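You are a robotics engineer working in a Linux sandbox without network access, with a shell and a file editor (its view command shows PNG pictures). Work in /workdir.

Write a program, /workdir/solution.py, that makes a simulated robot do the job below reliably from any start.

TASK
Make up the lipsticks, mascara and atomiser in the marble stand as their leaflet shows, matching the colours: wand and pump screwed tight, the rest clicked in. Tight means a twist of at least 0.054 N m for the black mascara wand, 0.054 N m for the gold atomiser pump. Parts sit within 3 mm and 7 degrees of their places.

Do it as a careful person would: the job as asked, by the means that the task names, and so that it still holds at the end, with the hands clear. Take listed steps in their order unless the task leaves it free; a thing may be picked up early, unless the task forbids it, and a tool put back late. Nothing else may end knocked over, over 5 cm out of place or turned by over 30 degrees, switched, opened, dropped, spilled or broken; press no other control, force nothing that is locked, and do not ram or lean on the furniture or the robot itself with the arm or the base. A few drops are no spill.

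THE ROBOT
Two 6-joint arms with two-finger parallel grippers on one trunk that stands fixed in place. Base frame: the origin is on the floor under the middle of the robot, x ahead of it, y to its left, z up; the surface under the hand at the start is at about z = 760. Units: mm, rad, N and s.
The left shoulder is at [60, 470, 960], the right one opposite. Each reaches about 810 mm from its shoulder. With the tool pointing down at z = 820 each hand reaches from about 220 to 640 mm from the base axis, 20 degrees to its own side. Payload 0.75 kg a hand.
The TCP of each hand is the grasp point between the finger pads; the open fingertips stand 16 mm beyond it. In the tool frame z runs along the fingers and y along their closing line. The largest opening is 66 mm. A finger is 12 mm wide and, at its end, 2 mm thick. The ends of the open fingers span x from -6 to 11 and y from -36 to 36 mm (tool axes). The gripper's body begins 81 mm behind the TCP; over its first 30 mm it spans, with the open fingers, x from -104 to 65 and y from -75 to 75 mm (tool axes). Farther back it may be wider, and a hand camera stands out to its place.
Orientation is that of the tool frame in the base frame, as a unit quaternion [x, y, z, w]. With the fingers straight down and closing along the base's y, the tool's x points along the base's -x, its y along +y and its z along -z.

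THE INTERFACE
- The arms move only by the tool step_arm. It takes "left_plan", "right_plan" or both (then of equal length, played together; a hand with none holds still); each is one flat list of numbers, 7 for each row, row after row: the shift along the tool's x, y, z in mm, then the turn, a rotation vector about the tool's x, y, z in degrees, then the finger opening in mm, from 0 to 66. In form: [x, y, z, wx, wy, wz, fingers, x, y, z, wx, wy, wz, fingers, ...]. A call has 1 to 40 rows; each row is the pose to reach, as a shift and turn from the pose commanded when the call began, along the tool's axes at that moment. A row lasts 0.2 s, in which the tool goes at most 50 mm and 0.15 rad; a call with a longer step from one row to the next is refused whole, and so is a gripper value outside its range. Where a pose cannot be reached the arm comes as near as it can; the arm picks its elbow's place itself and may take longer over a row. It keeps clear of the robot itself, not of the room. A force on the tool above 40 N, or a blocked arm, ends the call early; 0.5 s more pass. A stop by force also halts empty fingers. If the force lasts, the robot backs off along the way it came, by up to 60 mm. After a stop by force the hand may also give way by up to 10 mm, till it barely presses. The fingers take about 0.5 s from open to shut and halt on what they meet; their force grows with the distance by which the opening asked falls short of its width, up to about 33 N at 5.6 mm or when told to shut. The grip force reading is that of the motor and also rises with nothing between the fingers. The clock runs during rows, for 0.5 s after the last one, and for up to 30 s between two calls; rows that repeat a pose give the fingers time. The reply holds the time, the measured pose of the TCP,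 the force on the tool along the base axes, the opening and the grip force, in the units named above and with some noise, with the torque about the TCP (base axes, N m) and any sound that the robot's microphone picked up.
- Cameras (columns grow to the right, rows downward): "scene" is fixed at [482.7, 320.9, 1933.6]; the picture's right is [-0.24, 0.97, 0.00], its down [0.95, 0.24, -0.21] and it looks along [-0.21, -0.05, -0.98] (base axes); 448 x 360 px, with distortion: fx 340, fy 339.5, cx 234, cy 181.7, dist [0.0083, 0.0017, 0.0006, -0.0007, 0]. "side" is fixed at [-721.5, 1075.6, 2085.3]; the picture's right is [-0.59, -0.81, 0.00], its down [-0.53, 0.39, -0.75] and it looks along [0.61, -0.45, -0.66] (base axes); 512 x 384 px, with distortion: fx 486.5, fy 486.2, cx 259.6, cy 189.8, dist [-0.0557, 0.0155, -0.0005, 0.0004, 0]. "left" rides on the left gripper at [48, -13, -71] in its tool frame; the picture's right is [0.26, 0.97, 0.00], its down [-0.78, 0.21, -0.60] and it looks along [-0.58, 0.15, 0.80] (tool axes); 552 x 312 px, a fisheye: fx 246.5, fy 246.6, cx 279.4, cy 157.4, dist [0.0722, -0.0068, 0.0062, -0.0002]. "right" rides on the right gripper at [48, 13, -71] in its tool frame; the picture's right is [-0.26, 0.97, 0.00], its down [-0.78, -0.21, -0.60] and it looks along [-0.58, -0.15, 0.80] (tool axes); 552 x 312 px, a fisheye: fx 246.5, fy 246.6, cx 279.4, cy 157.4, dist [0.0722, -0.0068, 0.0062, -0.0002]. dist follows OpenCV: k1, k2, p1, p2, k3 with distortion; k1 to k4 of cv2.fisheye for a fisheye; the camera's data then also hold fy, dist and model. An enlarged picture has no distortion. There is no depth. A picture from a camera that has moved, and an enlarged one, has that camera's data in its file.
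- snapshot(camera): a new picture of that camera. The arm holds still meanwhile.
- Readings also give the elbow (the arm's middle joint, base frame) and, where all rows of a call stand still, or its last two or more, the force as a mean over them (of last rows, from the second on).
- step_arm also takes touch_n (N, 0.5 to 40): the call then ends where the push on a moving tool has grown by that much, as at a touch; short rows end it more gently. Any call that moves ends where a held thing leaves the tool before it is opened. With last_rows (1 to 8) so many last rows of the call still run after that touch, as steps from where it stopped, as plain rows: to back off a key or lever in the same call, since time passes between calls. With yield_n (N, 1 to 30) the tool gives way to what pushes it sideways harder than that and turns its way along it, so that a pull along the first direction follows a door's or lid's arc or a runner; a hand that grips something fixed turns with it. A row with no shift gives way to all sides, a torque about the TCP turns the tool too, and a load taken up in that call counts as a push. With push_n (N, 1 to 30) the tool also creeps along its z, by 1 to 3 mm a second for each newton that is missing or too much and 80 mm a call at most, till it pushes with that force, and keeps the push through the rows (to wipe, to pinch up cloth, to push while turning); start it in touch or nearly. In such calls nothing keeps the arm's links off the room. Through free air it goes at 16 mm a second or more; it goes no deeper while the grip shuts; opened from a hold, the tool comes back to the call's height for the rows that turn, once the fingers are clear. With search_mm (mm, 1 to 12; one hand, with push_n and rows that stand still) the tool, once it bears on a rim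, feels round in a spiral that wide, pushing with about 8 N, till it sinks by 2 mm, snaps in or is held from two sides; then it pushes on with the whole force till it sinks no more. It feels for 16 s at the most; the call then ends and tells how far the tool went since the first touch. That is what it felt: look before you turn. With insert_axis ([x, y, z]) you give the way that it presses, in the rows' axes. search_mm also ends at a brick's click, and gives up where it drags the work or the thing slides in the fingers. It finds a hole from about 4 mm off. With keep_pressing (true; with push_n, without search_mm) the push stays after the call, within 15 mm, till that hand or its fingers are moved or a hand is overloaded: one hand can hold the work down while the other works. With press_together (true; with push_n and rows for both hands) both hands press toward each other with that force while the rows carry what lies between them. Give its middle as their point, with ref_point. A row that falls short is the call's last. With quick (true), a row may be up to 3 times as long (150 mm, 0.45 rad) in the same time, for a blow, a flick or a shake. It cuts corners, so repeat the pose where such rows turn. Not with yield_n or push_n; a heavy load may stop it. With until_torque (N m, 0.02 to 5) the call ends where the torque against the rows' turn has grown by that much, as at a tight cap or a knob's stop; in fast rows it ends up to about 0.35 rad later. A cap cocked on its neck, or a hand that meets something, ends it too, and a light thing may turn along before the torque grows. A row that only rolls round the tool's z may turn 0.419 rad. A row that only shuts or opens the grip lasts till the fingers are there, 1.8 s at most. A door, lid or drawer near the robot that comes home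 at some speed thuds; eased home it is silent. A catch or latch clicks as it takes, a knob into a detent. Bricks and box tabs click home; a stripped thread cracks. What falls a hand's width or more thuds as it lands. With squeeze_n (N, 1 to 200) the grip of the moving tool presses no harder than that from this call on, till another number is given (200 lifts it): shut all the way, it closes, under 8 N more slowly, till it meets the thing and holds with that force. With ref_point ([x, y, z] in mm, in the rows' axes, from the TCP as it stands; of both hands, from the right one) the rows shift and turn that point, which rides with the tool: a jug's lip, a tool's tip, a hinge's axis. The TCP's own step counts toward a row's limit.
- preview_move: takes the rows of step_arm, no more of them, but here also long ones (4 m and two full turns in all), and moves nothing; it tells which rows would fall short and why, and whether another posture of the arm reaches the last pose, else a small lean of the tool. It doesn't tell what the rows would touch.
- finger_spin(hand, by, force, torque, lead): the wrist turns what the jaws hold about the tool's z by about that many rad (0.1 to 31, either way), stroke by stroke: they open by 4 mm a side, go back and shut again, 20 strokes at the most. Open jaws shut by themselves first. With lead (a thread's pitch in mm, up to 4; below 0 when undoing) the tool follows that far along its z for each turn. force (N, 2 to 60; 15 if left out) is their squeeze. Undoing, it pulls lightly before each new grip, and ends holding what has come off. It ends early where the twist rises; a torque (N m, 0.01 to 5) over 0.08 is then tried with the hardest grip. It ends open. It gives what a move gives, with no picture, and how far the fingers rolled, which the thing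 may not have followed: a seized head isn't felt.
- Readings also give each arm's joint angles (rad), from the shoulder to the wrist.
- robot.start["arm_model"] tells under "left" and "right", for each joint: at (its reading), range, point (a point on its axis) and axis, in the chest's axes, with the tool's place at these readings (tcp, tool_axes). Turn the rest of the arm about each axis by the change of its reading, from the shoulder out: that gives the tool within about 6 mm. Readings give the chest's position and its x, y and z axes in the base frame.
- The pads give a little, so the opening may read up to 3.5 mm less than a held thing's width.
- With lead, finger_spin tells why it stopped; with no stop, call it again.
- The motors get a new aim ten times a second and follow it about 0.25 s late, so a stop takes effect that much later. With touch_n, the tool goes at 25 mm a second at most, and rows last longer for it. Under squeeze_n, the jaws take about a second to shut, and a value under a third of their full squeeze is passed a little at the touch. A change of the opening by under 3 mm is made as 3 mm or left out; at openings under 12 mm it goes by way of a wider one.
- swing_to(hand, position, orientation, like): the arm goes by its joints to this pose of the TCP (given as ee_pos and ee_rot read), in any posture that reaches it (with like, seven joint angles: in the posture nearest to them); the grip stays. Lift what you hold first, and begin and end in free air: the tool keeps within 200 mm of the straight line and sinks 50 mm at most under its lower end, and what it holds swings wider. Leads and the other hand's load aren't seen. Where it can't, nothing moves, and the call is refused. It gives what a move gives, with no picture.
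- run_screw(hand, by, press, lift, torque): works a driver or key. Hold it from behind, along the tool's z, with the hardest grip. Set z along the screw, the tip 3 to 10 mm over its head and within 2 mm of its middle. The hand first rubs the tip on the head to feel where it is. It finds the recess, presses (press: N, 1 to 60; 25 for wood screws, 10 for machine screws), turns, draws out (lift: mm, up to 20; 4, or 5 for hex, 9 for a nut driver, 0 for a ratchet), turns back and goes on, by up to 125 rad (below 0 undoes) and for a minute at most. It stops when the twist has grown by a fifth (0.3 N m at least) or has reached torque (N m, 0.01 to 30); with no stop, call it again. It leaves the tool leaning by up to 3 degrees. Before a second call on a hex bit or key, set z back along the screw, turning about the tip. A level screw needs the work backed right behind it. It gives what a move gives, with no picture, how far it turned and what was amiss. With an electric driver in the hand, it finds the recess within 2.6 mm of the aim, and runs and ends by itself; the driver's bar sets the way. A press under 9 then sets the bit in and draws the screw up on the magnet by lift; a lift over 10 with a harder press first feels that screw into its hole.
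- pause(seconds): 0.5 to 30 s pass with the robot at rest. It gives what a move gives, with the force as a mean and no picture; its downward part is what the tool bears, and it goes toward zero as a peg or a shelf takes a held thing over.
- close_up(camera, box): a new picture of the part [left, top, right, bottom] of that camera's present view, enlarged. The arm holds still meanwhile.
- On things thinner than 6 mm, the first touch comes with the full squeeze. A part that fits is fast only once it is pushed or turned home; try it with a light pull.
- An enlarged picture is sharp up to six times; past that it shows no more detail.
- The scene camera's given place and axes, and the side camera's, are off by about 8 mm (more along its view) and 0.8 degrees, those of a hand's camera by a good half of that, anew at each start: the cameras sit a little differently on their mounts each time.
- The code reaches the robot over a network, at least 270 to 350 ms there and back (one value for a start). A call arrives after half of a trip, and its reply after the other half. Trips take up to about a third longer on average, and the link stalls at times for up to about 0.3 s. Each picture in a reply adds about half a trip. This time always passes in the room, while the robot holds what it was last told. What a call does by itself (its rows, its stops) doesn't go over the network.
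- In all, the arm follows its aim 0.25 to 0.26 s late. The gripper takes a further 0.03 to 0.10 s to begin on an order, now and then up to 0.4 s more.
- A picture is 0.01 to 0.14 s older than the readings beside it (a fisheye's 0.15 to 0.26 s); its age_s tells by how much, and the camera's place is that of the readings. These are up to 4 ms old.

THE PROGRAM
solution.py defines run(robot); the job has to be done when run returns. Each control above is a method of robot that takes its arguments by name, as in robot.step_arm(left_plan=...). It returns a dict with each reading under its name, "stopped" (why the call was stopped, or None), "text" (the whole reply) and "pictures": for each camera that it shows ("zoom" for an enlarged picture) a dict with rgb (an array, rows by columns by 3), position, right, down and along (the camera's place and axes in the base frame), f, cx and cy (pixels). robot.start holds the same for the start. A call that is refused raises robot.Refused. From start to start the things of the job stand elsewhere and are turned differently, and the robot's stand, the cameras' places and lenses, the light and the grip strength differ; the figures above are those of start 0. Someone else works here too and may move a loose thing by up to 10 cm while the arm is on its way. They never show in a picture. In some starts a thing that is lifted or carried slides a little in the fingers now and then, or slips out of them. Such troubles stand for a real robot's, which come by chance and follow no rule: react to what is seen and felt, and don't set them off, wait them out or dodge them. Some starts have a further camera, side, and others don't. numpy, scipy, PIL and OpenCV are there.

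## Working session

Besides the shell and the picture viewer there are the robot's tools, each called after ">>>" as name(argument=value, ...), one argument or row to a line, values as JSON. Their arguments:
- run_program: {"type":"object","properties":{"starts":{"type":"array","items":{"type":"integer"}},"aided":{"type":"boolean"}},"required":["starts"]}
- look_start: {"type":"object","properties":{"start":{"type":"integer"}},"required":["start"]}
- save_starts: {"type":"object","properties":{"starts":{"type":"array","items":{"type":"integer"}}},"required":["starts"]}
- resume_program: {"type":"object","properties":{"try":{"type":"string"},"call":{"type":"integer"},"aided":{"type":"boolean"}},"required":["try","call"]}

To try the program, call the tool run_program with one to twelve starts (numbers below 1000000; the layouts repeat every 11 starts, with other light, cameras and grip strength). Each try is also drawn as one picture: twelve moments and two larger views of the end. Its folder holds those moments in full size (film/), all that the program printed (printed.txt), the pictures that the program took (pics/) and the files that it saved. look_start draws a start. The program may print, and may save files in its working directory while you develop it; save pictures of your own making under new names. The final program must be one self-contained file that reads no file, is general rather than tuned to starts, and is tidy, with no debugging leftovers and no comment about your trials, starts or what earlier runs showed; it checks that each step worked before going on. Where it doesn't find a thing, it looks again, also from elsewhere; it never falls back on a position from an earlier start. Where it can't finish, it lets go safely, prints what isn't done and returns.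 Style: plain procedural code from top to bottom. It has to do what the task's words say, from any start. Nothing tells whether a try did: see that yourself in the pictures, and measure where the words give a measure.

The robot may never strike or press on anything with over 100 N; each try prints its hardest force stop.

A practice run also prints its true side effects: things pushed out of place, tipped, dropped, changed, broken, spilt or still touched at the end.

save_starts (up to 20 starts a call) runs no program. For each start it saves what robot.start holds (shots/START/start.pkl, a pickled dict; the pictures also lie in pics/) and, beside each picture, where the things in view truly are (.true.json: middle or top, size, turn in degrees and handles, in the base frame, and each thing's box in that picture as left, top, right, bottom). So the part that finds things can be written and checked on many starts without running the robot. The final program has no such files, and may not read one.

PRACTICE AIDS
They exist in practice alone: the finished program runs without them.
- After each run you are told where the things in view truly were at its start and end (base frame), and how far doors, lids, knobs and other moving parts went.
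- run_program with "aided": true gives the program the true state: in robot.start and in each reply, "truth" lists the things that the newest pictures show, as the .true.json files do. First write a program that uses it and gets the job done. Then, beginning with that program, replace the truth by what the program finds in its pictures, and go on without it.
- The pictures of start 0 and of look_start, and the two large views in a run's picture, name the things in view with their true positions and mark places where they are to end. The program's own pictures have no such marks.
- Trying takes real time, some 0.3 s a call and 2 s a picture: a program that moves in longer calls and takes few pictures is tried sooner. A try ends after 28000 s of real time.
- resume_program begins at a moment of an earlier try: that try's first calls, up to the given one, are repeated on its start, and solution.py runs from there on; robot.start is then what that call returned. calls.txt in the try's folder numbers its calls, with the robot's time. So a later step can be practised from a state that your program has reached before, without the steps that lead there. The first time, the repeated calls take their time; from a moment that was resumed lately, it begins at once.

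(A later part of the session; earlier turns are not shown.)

>>> run_program(
  starts=[42,55,56,57,58,59,60,61,62,63,64,65],
  aided=true,
)

```text
start 42: the program ran to its end; ended at 1906 s after 981 calls; force stops 0; side effects: none; picture: runs/038_start42/film.png
truly, at the start (base frame, mm): marble stand middle [437.0, 180.0, 777.0], turned -117.0 degrees; red lipstick case middle [372.0, -129.0, 784.0], turned -78.0 degrees; purple lipstick case middle [461.0, 8.0, 784.0], turned -78.0 degrees; black mascara barrel middle [473.0, -48.0, 795.0], turned -78.0 degrees; teal atomiser flask middle [441.0, -174.0, 796.0], turned -78.0 degrees; red lipstick refill middle [417.0, -60.0, 795.0], turned -78.0 degrees; purple lipstick refill middle [360.0, -73.0, 795.0], turned -78.0 degrees; red lipstick cover middle [348.0, -16.0, 786.0], turned -78.0 degrees; purple lipstick cover middle [405.0, -4.0, 786.0], turned -78.0 degrees; white mascara neck middle [384.0, -186.0, 775.0], turned -78.0 degrees; black mascara wand middle [485.0, -105.0, 825.0], turned -78.0 degrees; gold atomiser pump middle [498.0, -162.0, 820.0], turned -78.0 degrees; teal atomiser cover middle [429.0, -117.0, 776.0], turned -78.0 degrees; refill block middle [425.0, -88.0, 794.0], turned -78.0 degrees; eye pencil middle [719.0, 82.0, 835.0], turned -89.0 degrees; slim lipstick cap middle [736.0, 157.0, 828.0], turned 170.0 degrees
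truly, at the end (base frame, mm): marble stand middle [437.0, 180.0, 777.0], turned -117.0 degrees; red lipstick case middle [346.0, 118.0, 772.0], turned -110.0 degrees; purple lipstick case middle [451.0, 207.0, 791.0], turned -27.0 degrees; black mascara barrel middle [423.0, 153.0, 802.0], turned -30.0 degrees; teal atomiser flask middle [396.0, 100.0, 803.0], turned -28.0 degrees; red lipstick refill middle [415.0, -61.0, 795.0], turned -78.0 degrees; purple lipstick refill middle [451.0, 207.0, 818.0], turned -61.0 degrees; red lipstick cover middle [347.0, -16.0, 786.0], turned -78.0 degrees; purple lipstick cover middle [451.0, 207.0, 832.0], turned -27.0 degrees; black mascara wand middle [423.0, 153.0, 829.0], turned -105.0 degrees; gold atomiser pump middle [396.0, 100.0, 817.0], turned -53.0 degrees; teal atomiser cover middle [396.0, 100.0, 850.0], turned -58.0 degrees; refill block middle [423.0, -89.0, 794.0], turned -78.0 degrees; make-up set leaflet middle [477.0, 616.0, 893.0], turned -89.0 degrees; lipstick cap middle [738.0, 206.0, 806.0], turned 174.0 degrees; lipstick cap middle [737.0, 181.0, 816.0], turned 172.0 degrees
not done: ['red case', 'red refill', 'red cover']

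start 55: the program ran to its end; ended at 2191 s after 1186 calls; force stops 0; side effects: none; picture: runs/038_start55/film.png
truly, at the start (base frame, mm): marble stand middle [481.0, 190.0, 777.0], turned -119.0 degrees; red lipstick case middle [383.0, -138.0, 784.0], turned -71.0 degrees; purple lipstick case middle [455.0, 9.0, 784.0], turned -71.0 degrees; black mascara barrel middle [474.0, -45.0, 795.0], turned -71.0 degrees; teal atomiser flask middle [456.0, -174.0, 796.0], turned -71.0 degrees; red lipstick refill middle [419.0, -64.0, 795.0], turned -71.0 degrees; purple lipstick refill middle [364.0, -83.0, 795.0], turned -71.0 degrees; red lipstick cover middle [345.0, -28.0, 786.0], turned -71.0 degrees; purple lipstick cover middle [400.0, -9.0, 786.0], turned -71.0 degrees; white mascara neck middle [401.0, -193.0, 775.0], turned -71.0 degrees; black mascara wand middle [492.0, -100.0, 825.0], turned -71.0 degrees; gold atomiser pump middle [511.0, -155.0, 820.0], turned -71.0 degrees; teal atomiser cover middle [438.0, -119.0, 776.0], turned -71.0 degrees; refill block middle [430.0, -91.0, 794.0], turned -71.0 degrees; eye pencil middle [719.0, 82.0, 835.0], turned -89.0 degrees
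truly, at the end (base frame, mm): marble stand middle [481.0, 190.0, 777.0], turned -119.0 degrees; red lipstick case middle [525.0, 269.0, 791.0], turned -29.0 degrees; purple lipstick case middle [496.0, 216.0, 791.0], turned -29.0 degrees; black mascara barrel middle [467.0, 164.0, 802.0], turned -31.0 degrees; teal atomiser flask middle [438.0, 111.0, 803.0], turned -31.0 degrees; red lipstick refill middle [525.0, 269.0, 818.0], turned -29.0 degrees; purple lipstick refill middle [496.0, 216.0, 818.0], turned -29.0 degrees; red lipstick cover middle [525.0, 269.0, 832.0], turned -28.0 degrees; purple lipstick cover middle [496.0, 216.0, 832.0], turned -30.0 degrees; white mascara neck middle [467.0, 164.0, 834.0], turned -29.0 degrees; black mascara wand middle [467.0, 164.0, 829.0], turned -95.0 degrees; gold atomiser pump middle [438.0, 111.0, 817.0], turned -88.0 degrees; teal atomiser cover middle [408.0, 40.0, 770.0], turned -73.0 degrees; refill block middle [430.0, -92.0, 794.0], turned -71.0 degrees; lipstick cap middle [738.0, 206.0, 806.0], turned 174.0 degrees; lipstick cap middle [737.0, 181.0, 816.0], turned 172.0 degrees
not done: ['teal cover']

start 56: the program ran to its end; ended at 2065 s after 1187 calls; force stops 0; side effects: none; picture: runs/038_start56/film.png
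truly, at the start (base frame, mm): marble stand middle [422.0, 167.0, 777.0], turned -68.0 degrees; red lipstick case middle [354.0, -137.0, 784.0], turned -82.0 degrees; purple lipstick case middle [452.0, -5.0, 784.0], turned -82.0 degrees; black mascara barrel middle [460.0, -63.0, 795.0], turned -82.0 degrees; teal atomiser flask middle [419.0, -186.0, 796.0], turned -82.0 degrees; red lipstick refill middle [403.0, -71.0, 795.0], turned -82.0 degrees; purple lipstick refill middle [345.0, -79.0, 795.0], turned -82.0 degrees; red lipstick cover middle [337.0, -22.0, 786.0], turned -82.0 degrees; purple lipstick cover middle [395.0, -14.0, 786.0], turned -82.0 degrees; white mascara neck middle [362.0, -194.0, 775.0], turned -82.0 degrees; black mascara wand middle [468.0, -120.0, 825.0], turned -82.0 degrees; gold atomiser pump middle [477.0, -178.0, 820.0], turned -82.0 degrees; teal atomiser cover middle [411.0, -128.0, 776.0], turned -82.0 degrees; refill block middle [409.0, -100.0, 794.0], turned -82.0 degrees; eye pencil middle [719.0, 82.0, 835.0], turned -89.0 degrees
truly, at the end (base frame, mm): marble stand middle [422.0, 167.0, 777.0], turned -68.0 degrees; red lipstick case middle [388.0, 250.0, 791.0], turned -158.0 degrees; purple lipstick case middle [412.0, 194.0, 791.0], turned 22.0 degrees; black mascara barrel middle [433.0, 139.0, 802.0], turned 19.0 degrees; teal atomiser flask middle [456.0, 83.0, 803.0], turned 23.0 degrees; red lipstick refill middle [388.0, 250.0, 818.0], turned 90.0 degrees; purple lipstick refill middle [412.0, 194.0, 818.0], turned -39.0 degrees; red lipstick cover middle [388.0, 250.0, 832.0], turned -4.0 degrees; purple lipstick cover middle [412.0, 194.0, 832.0], turned 2.0 degrees; black mascara wand middle [433.0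, 139.0, 829.0], turned -120.0 degrees; gold atomiser pump middle [456.0, 83.0, 817.0], turned -90.0 degrees; teal atomiser cover middle [456.0, 83.0, 850.0], turned -8.0 degrees; refill block middle [408.0, -101.0, 794.0], turned -82.0 degrees; make-up set leaflet middle [515.0, 574.0, 893.0], turned -91.0 degrees; lipstick cap middle [738.0, 206.0, 806.0], turned 174.0 degrees; lipstick cap middle [737.0, 181.0, 816.0], turned 172.0 degrees
not done: []

start 57: the program ran to its end; ended at 1934 s after 1051 calls; force stops 0; side effects: none; picture: runs/038_start57/film.png
truly, at the start (base frame, mm): marble stand middle [462.0, 220.0, 777.0], turned -71.0 degrees; red lipstick case middle [368.0, -98.0, 784.0], turned -101.0 degrees; purple lipstick case middle [504.0, -7.0, 784.0], turned -101.0 degrees; black mascara barrel middle [493.0, -64.0, 795.0], turned -101.0 degrees; teal atomiser flask middle [413.0, -166.0, 796.0], turned -101.0 degrees; red lipstick refill middle [436.0, -53.0, 795.0], turned -101.0 degrees; purple lipstick refill middle [379.0, -41.0, 795.0], turned -101.0 degrees; red lipstick cover middle [390.0, 16.0, 786.0], turned -101.0 degrees; purple lipstick cover middle [447.0, 4.0, 786.0], turned -101.0 degrees; white mascara neck middle [357.0, -155.0, 775.0], turned -101.0 degrees; black mascara wand middle [482.0, -121.0, 825.0], turned -101.0 degrees; gold atomiser pump middle [470.0, -178.0, 820.0], turned -101.0 degrees; teal atomiser cover middle [425.0, -110.0, 776.0], turned -101.0 degrees; refill block middle [432.0, -81.0, 794.0], turned -101.0 degrees; eye pencil middle [719.0, 82.0, 835.0], turned -89.0 degrees; slim lipstick cap middle [736.0, 157.0, 828.0], turned 170.0 degrees
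truly, at the end (base frame, mm): marble stand middle [462.0, 220.0, 777.0], turned -71.0 degrees; red lipstick case middle [433.0, 305.0, 791.0], turned 19.0 degrees; purple lipstick case middle [453.0, 248.0, 791.0], turned -71.0 degrees; black mascara barrel middle [472.0, 191.0, 802.0], turned -74.0 degrees; teal atomiser flask middle [490.0, 134.0, 803.0], turned 17.0 degrees; red lipstick refill middle [433.0, 305.0, 818.0], turned -13.0 degrees; purple lipstick refill middle [453.0, 248.0, 818.0], turned -15.0 degrees; red lipstick cover middle [433.0, 305.0, 832.0], turned -6.0 degrees; purple lipstick cover middle [453.0, 248.0, 832.0], turned 132.0 degrees; white mascara neck middle [472.0, 191.0, 834.0], turned -8.0 degrees; black mascara wand middle [472.0, 191.0, 829.0], turned -89.0 degrees; gold atomiser pump middle [490.0, 134.0, 817.0], turned -123.0 degrees; teal atomiser cover middle [490.0, 134.0, 850.0], turned -10.0 degrees; refill block middle [431.0, -83.0, 794.0], turned -101.0 degrees; make-up set leaflet middle [465.0, 659.0, 893.0], turned -100.0 degrees; lipstick cap middle [738.0, 206.0, 806.0], turned 174.0 degrees
not done: []

start 58: the program ran to its end; ended at 1997 s after 1117 calls; force stops 0; side effects: none; picture: runs/038_start58/film.png
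truly, at the start (base frame, mm): marble stand middle [465.0, 187.0, 777.0], turned -93.0 degrees; red lipstick case middle [366.0, -104.0, 784.0], turned -104.0 degrees; purple lipstick case middle [507.0, -20.0, 784.0], turned -104.0 degrees; black mascara barrel middle [492.0, -77.0, 795.0], turned -104.0 degrees; teal atomiser flask middle [408.0, -175.0, 796.0], turned -104.0 degrees; red lipstick refill middle [436.0, -62.0, 795.0], turned -104.0 degrees; purple lipstick refill middle [380.0, -48.0, 795.0], turned -104.0 degrees; red lipstick cover middle [394.0, 8.0, 786.0], turned -104.0 degrees; purple lipstick cover middle [451.0, -6.0, 786.0], turned -104.0 degrees; white mascara neck middle [351.0, -160.0, 775.0], turned -104.0 degrees; black mascara wand middle [478.0, -133.0, 825.0], turned -104.0 degrees; gold atomiser pump middle [464.0, -189.0, 820.0], turned -104.0 degrees; teal atomiser cover middle [422.0, -119.0, 776.0], turned -104.0 degrees; refill block middle [431.0, -91.0, 794.0], turned -104.0 degrees
truly, at the end (base frame, mm): marble stand middle [465.0, 187.0, 777.0], turned -93.0 degrees; red lipstick case middle [469.0, 277.0, 791.0], turned -3.0 degrees; purple lipstick case middle [466.0, 218.0, 791.0], turned -93.0 degrees; black mascara barrel middle [464.0, 157.0, 802.0], turned -5.0 degrees; teal atomiser flask middle [461.0, 97.0, 803.0], turned 176.0 degrees; red lipstick refill middle [469.0, 277.0, 818.0], turned -34.0 degrees; purple lipstick refill middle [466.0, 218.0, 818.0], turned -35.0 degrees; red lipstick cover middle [469.0, 277.0, 832.0], turned -63.0 degrees; purple lipstick cover middle [466.0, 218.0, 832.0], turned -67.0 degrees; black mascara wand middle [464.0, 157.0, 829.0], turned -103.0 degrees; gold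 atomiser pump middle [461.0, 97.0, 817.0], turned -115.0 degrees; teal atomiser cover middle [461.0, 97.0, 850.0], turned -32.0 degrees; refill block middle [429.0, -93.0, 794.0], turned -104.0 degrees; make-up set leaflet middle [502.0, 612.0, 893.0], turned -82.0 degrees; lipstick cap middle [738.0, 206.0, 806.0], turned 174.0 degrees; lipstick cap middle [737.0, 181.0, 816.0], turned 172.0 degrees
not done: []

start 59: the program ran to its end; ended at 2938 s after 1698 calls; force stops 0; side effects: none; picture: runs/038_start59/film.png
truly, at the start (base frame, mm): marble stand middle [458.0, 171.0, 777.0], turned -83.0 degrees; red lipstick case middle [317.0, -118.0, 784.0], turned -94.0 degrees; purple lipstick case middle [441.0, -11.0, 784.0], turned -94.0 degrees; black mascara barrel middle [437.0, -68.0, 795.0], turned -94.0 degrees; teal atomiser flask middle [371.0, -180.0, 796.0], turned -94.0 degrees; red lipstick refill middle [379.0, -64.0, 795.0], turned -94.0 degrees; purple lipstick refill middle [321.0, -60.0, 795.0], turned -94.0 degrees; red lipstick cover middle [325.0, -3.0, 786.0], turned -94.0 degrees; purple lipstick cover middle [383.0, -7.0, 786.0], turned -94.0 degrees; white mascara neck middle [313.0, -176.0, 775.0], turned -94.0 degrees; black mascara wand middle [433.0, -126.0, 825.0], turned -94.0 degrees; gold atomiser pump middle [429.0, -184.0, 820.0], turned -94.0 degrees; teal atomiser cover middle [375.0, -122.0, 776.0], turned -94.0 degrees; refill block middle [379.0, -93.0, 794.0], turned -94.0 degrees
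truly, at the end (base frame, mm): marble stand middle [459.0, 170.0, 777.0], turned -83.0 degrees; red lipstick case middle [447.0, 259.0, 791.0], turned 8.0 degrees; purple lipstick case middle [456.0, 200.0, 791.0], turned -83.0 degrees; black mascara barrel middle [463.0, 140.0, 802.0], turned 5.0 degrees; teal atomiser flask middle [471.0, 80.0, 803.0], turned 7.0 degrees; red lipstick refill middle [447.0, 259.0, 818.0], turned 90.0 degrees; purple lipstick refill middle [456.0, 200.0, 818.0], turned -26.0 degrees; red lipstick cover middle [447.0, 259.0, 832.0], turned -21.0 degrees; purple lipstick cover middle [456.0, 200.0, 832.0], turned -60.0 degrees; white mascara neck middle [463.0, 140.0, 834.0], turned -14.0 degrees; black mascara wand middle [463.0, 140.0, 829.0], turned -89.0 degrees; gold atomiser pump middle [471.0, 80.0, 817.0], turned -101.0 degrees; teal atomiser cover middle [299.0, 74.0, 771.0], turned -172.0 degrees; refill block middle [378.0, -95.0, 794.0], turned -94.0 degrees; make-up set leaflet middle [476.0, 565.0, 893.0], turned -77.0 degrees; lipstick cap middle [738.0, 206.0, 806.0], turned 174.0 degrees
not done: ['teal cover']

start 60: the program ran to its end; ended at 2842 s after 1438 calls; force stops 0; side effects: none; picture: runs/038_start60/film.png
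truly, at the start (base frame, mm): marble stand middle [474.0, 163.0, 777.0], turned -112.0 degrees; red lipstick case middle [361.0, -145.0, 784.0], turned -78.0 degrees; purple lipstick case middle [450.0, -7.0, 784.0], turned -78.0 degrees; black mascara barrel middle [463.0, -63.0, 795.0], turned -78.0 degrees; teal atomiser flask middle [430.0, -189.0, 796.0], turned -78.0 degrees; red lipstick refill middle [406.0, -76.0, 795.0], turned -78.0 degrees; purple lipstick refill middle [349.0, -88.0, 795.0], turned -78.0 degrees; red lipstick cover middle [337.0, -31.0, 786.0], turned -78.0 degrees; purple lipstick cover middle [394.0, -19.0, 786.0], turned -78.0 degrees; white mascara neck middle [374.0, -201.0, 775.0], turned -78.0 degrees; black mascara wand middle [475.0, -120.0, 825.0], turned -78.0 degrees; gold atomiser pump middle [487.0, -177.0, 820.0], turned -78.0 degrees; teal atomiser cover middle [418.0, -132.0, 776.0], turned -78.0 degrees; refill block middle [414.0, -104.0, 794.0], turned -78.0 degrees
truly, at the end (base frame, mm): marble stand middle [474.0, 163.0, 777.0], turned -112.0 degrees; red lipstick case middle [399.0, 137.0, 772.0], turned 165.0 degrees; purple lipstick case middle [485.0, 191.0, 791.0], turned -22.0 degrees; black mascara barrel middle [463.0, 135.0, 802.0], turned -22.0 degrees; teal atomiser flask middle [440.0, 80.0, 803.0], turned -22.0 degrees; red lipstick refill middle [405.0, -77.0, 795.0], turned -78.0 degrees; purple lipstick refill middle [485.0, 191.0, 818.0], turned -30.0 degrees; red lipstick cover middle [336.0, -32.0, 786.0], turned -78.0 degrees; purple lipstick cover middle [227.0, 60.0, 771.0], turned 167.0 degrees; white mascara neck middle [463.0, 135.0, 834.0], turned -24.0 degrees; black mascara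 wand middle [463.0, 135.0, 829.0], turned -96.0 degrees; gold atomiser pump middle [440.0, 80.0, 817.0], turned -87.0 degrees; teal atomiser cover middle [440.0, 80.0, 850.0], turned -21.0 degrees; refill block middle [413.0, -105.0, 794.0], turned -78.0 degrees; make-up set leaflet middle [528.0, 571.0, 893.0], turned -85.0 degrees; lipstick cap middle [738.0, 206.0, 806.0], turned 174.0 degrees
not done: ['red case', 'red refill', 'red cover', 'purple cover']

start 61: the program ran to its end; ended at 2062 s after 1112 calls; force stops 0; side effects: none; picture: runs/038_start61/film.png
truly, at the start (base frame, mm): marble stand middle [485.0, 178.0, 777.0], turned -108.0 degrees; red lipstick case middle [342.0, -108.0, 784.0], turned -104.0 degrees; purple lipstick case middle [483.0, -23.0, 784.0], turned -104.0 degrees; black mascara barrel middle [469.0, -79.0, 795.0], turned -104.0 degrees; teal atomiser flask middle [385.0, -178.0, 796.0], turned -104.0 degrees; red lipstick refill middle [413.0, -65.0, 795.0], turned -104.0 degrees; purple lipstick refill middle [356.0, -52.0, 795.0], turned -104.0 degrees; red lipstick cover middle [370.0, 5.0, 786.0], turned -104.0 degrees; purple lipstick cover middle [426.0, -9.0, 786.0], turned -104.0 degrees; white mascara neck middle [329.0, -164.0, 775.0], turned -104.0 degrees; black mascara wand middle [455.0, -136.0, 825.0], turned -104.0 degrees; gold atomiser pump middle [441.0, -192.0, 820.0], turned -104.0 degrees; teal atomiser cover middle [399.0, -122.0, 776.0], turned -104.0 degrees; refill block middle [408.0, -94.0, 794.0], turned -104.0 degrees; eye pencil middle [719.0, 82.0, 835.0], turned -89.0 degrees
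truly, at the end (base frame, mm): marble stand middle [485.0, 178.0, 777.0], turned -108.0 degrees; red lipstick case middle [513.0, 264.0, 791.0], turned -17.0 degrees; purple lipstick case middle [495.0, 207.0, 791.0], turned -108.0 degrees; black mascara barrel middle [476.0, 150.0, 802.0], turned 70.0 degrees; teal atomiser flask middle [457.0, 93.0, 803.0], turned -19.0 degrees; red lipstick refill middle [513.0, 264.0, 818.0], turned -58.0 degrees; purple lipstick refill middle [495.0, 207.0, 818.0], turned -78.0 degrees; red lipstick cover middle [513.0, 264.0, 832.0], turned -41.0 degrees; purple lipstick cover middle [495.0, 207.0, 832.0], turned -42.0 degrees; white mascara neck middle [476.0, 150.0, 834.0], turned 3.0 degrees; black mascara wand middle [476.0, 150.0, 829.0], turned -119.0 degrees; gold atomiser pump middle [457.0, 93.0, 817.0], turned -121.0 degrees; teal atomiser cover middle [457.0, 93.0, 850.0], turned -47.0 degrees; refill block middle [407.0, -96.0, 794.0], turned -103.0 degrees; lipstick cap middle [738.0, 206.0, 806.0], turned 174.0 degrees; lipstick cap middle [737.0, 181.0, 816.0], turned 172.0 degrees
not done: []

start 62: the program ran to its end; ended at 2169 s after 1163 calls; force stops 0; side effects: none; picture: runs/038_start62/film.png
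truly, at the start (base frame, mm): marble stand middle [475.0, 176.0, 777.0], turned -105.0 degrees; red lipstick case middle [326.0, -118.0, 784.0], turned -85.0 degrees; purple lipstick case middle [430.0, 9.0, 784.0], turned -85.0 degrees; black mascara barrel middle [436.0, -49.0, 795.0], turned -85.0 degrees; teal atomiser flask middle [389.0, -170.0, 796.0], turned -85.0 degrees; red lipstick refill middle [378.0, -54.0, 795.0], turned -85.0 degrees; purple lipstick refill middle [320.0, -60.0, 795.0], turned -85.0 degrees; red lipstick cover middle [315.0, -2.0, 786.0], turned -85.0 degrees; purple lipstick cover middle [372.0, 3.0, 786.0], turned -85.0 degrees; white mascara neck middle [331.0, -175.0, 775.0], turned -85.0 degrees; black mascara wand middle [441.0, -107.0, 825.0], turned -85.0 degrees; gold atomiser pump middle [447.0, -164.0, 820.0], turned -85.0 degrees; teal atomiser cover middle [383.0, -112.0, 776.0], turned -85.0 degrees; refill block middle [383.0, -83.0, 794.0], turned -85.0 degrees; eye pencil middle [719.0, 82.0, 835.0], turned -89.0 degrees; slim lipstick cap middle [736.0, 157.0, 828.0], turned 170.0 degrees
truly, at the end (base frame, mm): marble stand middle [475.0, 176.0, 777.0], turned -105.0 degrees; red lipstick case middle [498.0, 263.0, 791.0], turned -15.0 degrees; purple lipstick case middle [482.0, 205.0, 791.0], turned -105.0 degrees; black mascara barrel middle [467.0, 147.0, 802.0], turned -17.0 degrees; teal atomiser flask middle [452.0, 89.0, 803.0], turned -15.0 degrees; red lipstick refill middle [498.0, 263.0, 818.0], turned -46.0 degrees; purple lipstick refill middle [482.0, 205.0, 818.0], turned -47.0 degrees; red lipstick cover middle [498.0, 263.0, 832.0], turned -35.0 degrees; purple lipstick cover middle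 [482.0, 205.0, 832.0], turned -34.0 degrees; white mascara neck middle [467.0, 147.0, 834.0], turned 16.0 degrees; black mascara wand middle [467.0, 147.0, 829.0], turned -99.0 degrees; gold atomiser pump middle [452.0, 89.0, 817.0], turned -165.0 degrees; teal atomiser cover middle [452.0, 89.0, 850.0], turned 103.0 degrees; refill block middle [382.0, -83.0, 794.0], turned -83.0 degrees; make-up set leaflet middle [453.0, 598.0, 893.0], turned -107.0 degrees; lipstick cap middle [738.0, 206.0, 806.0], turned 174.0 degrees
not done: []

start 63: the program ran to its end; ended at 2173 s after 1146 calls; force stops 0; side effects: none; picture: runs/038_start63/film.png
truly, at the start (base frame, mm): marble stand middle [482.0, 173.0, 777.0], turned -66.0 degrees; red lipstick case middle [347.0, -117.0, 784.0], turned -87.0 degrees; purple lipstick case middle [456.0, 5.0, 784.0], turned -87.0 degrees; black mascara barrel middle [460.0, -52.0, 795.0], turned -87.0 degrees; teal atomiser flask middle [408.0, -172.0, 796.0], turned -87.0 degrees; red lipstick refill middle [402.0, -56.0, 795.0], turned -87.0 degrees; purple lipstick refill middle [344.0, -59.0, 795.0], turned -87.0 degrees; red lipstick cover middle [340.0, -1.0, 786.0], turned -87.0 degrees; purple lipstick cover middle [398.0, 2.0, 786.0], turned -87.0 degrees; white mascara neck middle [350.0, -175.0, 775.0], turned -87.0 degrees; black mascara wand middle [463.0, -110.0, 825.0], turned -87.0 degrees; gold atomiser pump middle [466.0, -168.0, 820.0], turned -87.0 degrees; teal atomiser cover middle [405.0, -114.0, 776.0], turned -87.0 degrees; refill block middle [405.0, -85.0, 794.0], turned -87.0 degrees
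truly, at the end (base frame, mm): marble stand middle [482.0, 173.0, 777.0], turned -66.0 degrees; red lipstick case middle [445.0, 256.0, 791.0], turned 114.0 degrees; purple lipstick case middle [470.0, 200.0, 791.0], turned 24.0 degrees; black mascara barrel middle [494.0, 145.0, 802.0], turned 24.0 degrees; teal atomiser flask middle [518.0, 91.0, 803.0], turned -65.0 degrees; red lipstick refill middle [303.0, 22.0, 768.0], turned -22.0 degrees; purple lipstick refill middle [470.0, 200.0, 818.0], turned -6.0 degrees; red lipstick cover middle [338.0, -3.0, 786.0], turned -87.0 degrees; purple lipstick cover middle [470.0, 200.0, 832.0], turned -3.0 degrees; white mascara neck middle [494.0, 145.0, 834.0], turned 40.0 degrees; black mascara wand middle [494.0, 145.0, 829.0], turned -106.0 degrees; gold atomiser pump middle [518.0, 91.0, 817.0], turned -109.0 degrees; teal atomiser cover middle [518.0, 91.0, 850.0], turned 56.0 degrees; refill block middle [403.0, -86.0, 794.0], turned -87.0 degrees; make-up set leaflet middle [486.0, 613.0, 893.0], turned -74.0 degrees; lipstick cap middle [738.0, 206.0, 806.0], turned 174.0 degrees
not done: ['red refill', 'red cover']

start 64: the program ran to its end; ended at 2792 s after 1521 calls; force stops 0; side effects: none; picture: runs/038_start64/film.png
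truly, at the start (base frame, mm): marble stand middle [437.0, 180.0, 777.0], turned -117.0 degrees; red lipstick case middle [372.0, -129.0, 784.0], turned -78.0 degrees; purple lipstick case middle [461.0, 8.0, 784.0], turned -78.0 degrees; black mascara barrel middle [473.0, -48.0, 795.0], turned -78.0 degrees; teal atomiser flask middle [441.0, -174.0, 796.0], turned -78.0 degrees; red lipstick refill middle [417.0, -61.0, 795.0], turned -78.0 degrees; purple lipstick refill middle [360.0, -73.0, 795.0], turned -78.0 degrees; red lipstick cover middle [348.0, -16.0, 786.0], turned -78.0 degrees; purple lipstick cover middle [405.0, -4.0, 786.0], turned -78.0 degrees; white mascara neck middle [384.0, -186.0, 775.0], turned -78.0 degrees; black mascara wand middle [485.0, -105.0, 825.0], turned -78.0 degrees; gold atomiser pump middle [498.0, -162.0, 820.0], turned -78.0 degrees; teal atomiser cover middle [429.0, -117.0, 776.0], turned -78.0 degrees; refill block middle [425.0, -88.0, 794.0], turned -78.0 degrees
truly, at the end (base frame, mm): marble stand middle [438.0, 179.0, 777.0], turned -117.0 degrees; red lipstick case middle [480.0, 260.0, 791.0], turned -27.0 degrees; purple lipstick case middle [452.0, 206.0, 791.0], turned -27.0 degrees; black mascara barrel middle [425.0, 152.0, 802.0], turned -27.0 degrees; teal atomiser flask middle [397.0, 99.0, 803.0], turned -27.0 degrees; red lipstick refill middle [480.0, 260.0, 818.0], turned -56.0 degrees; purple lipstick refill middle [452.0, 206.0, 818.0], turned -57.0 degrees; red lipstick cover middle [480.0, 260.0, 832.0], turned -52.0 degrees; purple lipstick cover middle [452.0, 206.0, 832.0], turned -140.0 degrees; white mascara neck middle [315.0, 49.0, 770.0], turned -82.0 degrees; black mascara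 wand middle [485.0, -106.0, 825.0], turned -78.0 degrees; gold atomiser pump middle [397.0, 99.0, 817.0], turned -77.0 degrees; teal atomiser cover middle [397.0, 99.0, 850.0], turned 18.0 degrees; refill block middle [425.0, -90.0, 794.0], turned -78.0 degrees; make-up set leaflet middle [477.0, 616.0, 893.0], turned -89.0 degrees; lipstick cap middle [738.0, 206.0, 806.0], turned 174.0 degrees
not done: ['neck', 'wand']

start 65: the program ran to its end; ended at 2581 s after 1372 calls; force stops 2, the hardest at 43 N; side effects: none; picture: runs/038_start65/film.png
truly, at the start (base frame, mm): marble stand middle [437.0, 179.0, 777.0], turned -92.0 degrees; red lipstick case middle [350.0, -129.0, 784.0], turned -89.0 degrees; purple lipstick case middle [463.0, -10.0, 784.0], turned -89.0 degrees; black mascara barrel middle [465.0, -68.0, 795.0], turned -89.0 degrees; teal atomiser flask middle [410.0, -185.0, 796.0], turned -89.0 degrees; red lipstick refill middle [407.0, -69.0, 795.0], turned -89.0 degrees; purple lipstick refill middle [349.0, -71.0, 795.0], turned -89.0 degrees; red lipstick cover middle [347.0, -13.0, 786.0], turned -89.0 degrees; purple lipstick cover middle [405.0, -11.0, 786.0], turned -89.0 degrees; white mascara neck middle [352.0, -187.0, 775.0], turned -89.0 degrees; black mascara wand middle [466.0, -126.0, 825.0], turned -89.0 degrees; gold atomiser pump middle [468.0, -184.0, 820.0], turned -89.0 degrees; teal atomiser cover middle [408.0, -127.0, 776.0], turned -89.0 degrees; refill block middle [409.0, -98.0, 794.0], turned -89.0 degrees; eye pencil middle [719.0, 82.0, 835.0], turned -89.0 degrees; slim lipstick cap middle [736.0, 157.0, 828.0], turned 170.0 degrees
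truly, at the end (base frame, mm): marble stand middle [437.0, 179.0, 777.0], turned -92.0 degrees; red lipstick case middle [441.0, 269.0, 791.0], turned -2.0 degrees; purple lipstick case middle [438.0, 209.0, 791.0], turned -91.0 degrees; black mascara barrel middle [436.0, 149.0, 802.0], turned -5.0 degrees; teal atomiser flask middle [434.0, 89.0, 803.0], turned 178.0 degrees; red lipstick refill middle [441.0, 269.0, 818.0], turned -81.0 degrees; purple lipstick refill middle [438.0, 209.0, 818.0], turned -30.0 degrees; red lipstick cover middle [441.0, 269.0, 832.0], turned -28.0 degrees; purple lipstick cover middle [438.0, 209.0, 832.0], turned -28.0 degrees; white mascara neck middle [436.0, 149.0, 834.0], turned -43.0 degrees; black mascara wand middle [436.0, 149.0, 829.0], turned -12.0 degrees; gold atomiser pump middle [434.0, 89.0, 817.0], turned -93.0 degrees; teal atomiser cover middle [434.0, 89.0, 850.0], turned -28.0 degrees; refill block middle [409.0, -98.0, 794.0], turned -88.0 degrees; make-up set leaflet middle [447.0, 613.0, 893.0], turned -81.0 degrees; lipstick cap middle [738.0, 206.0, 806.0], turned 174.0 degrees
not done: []
```

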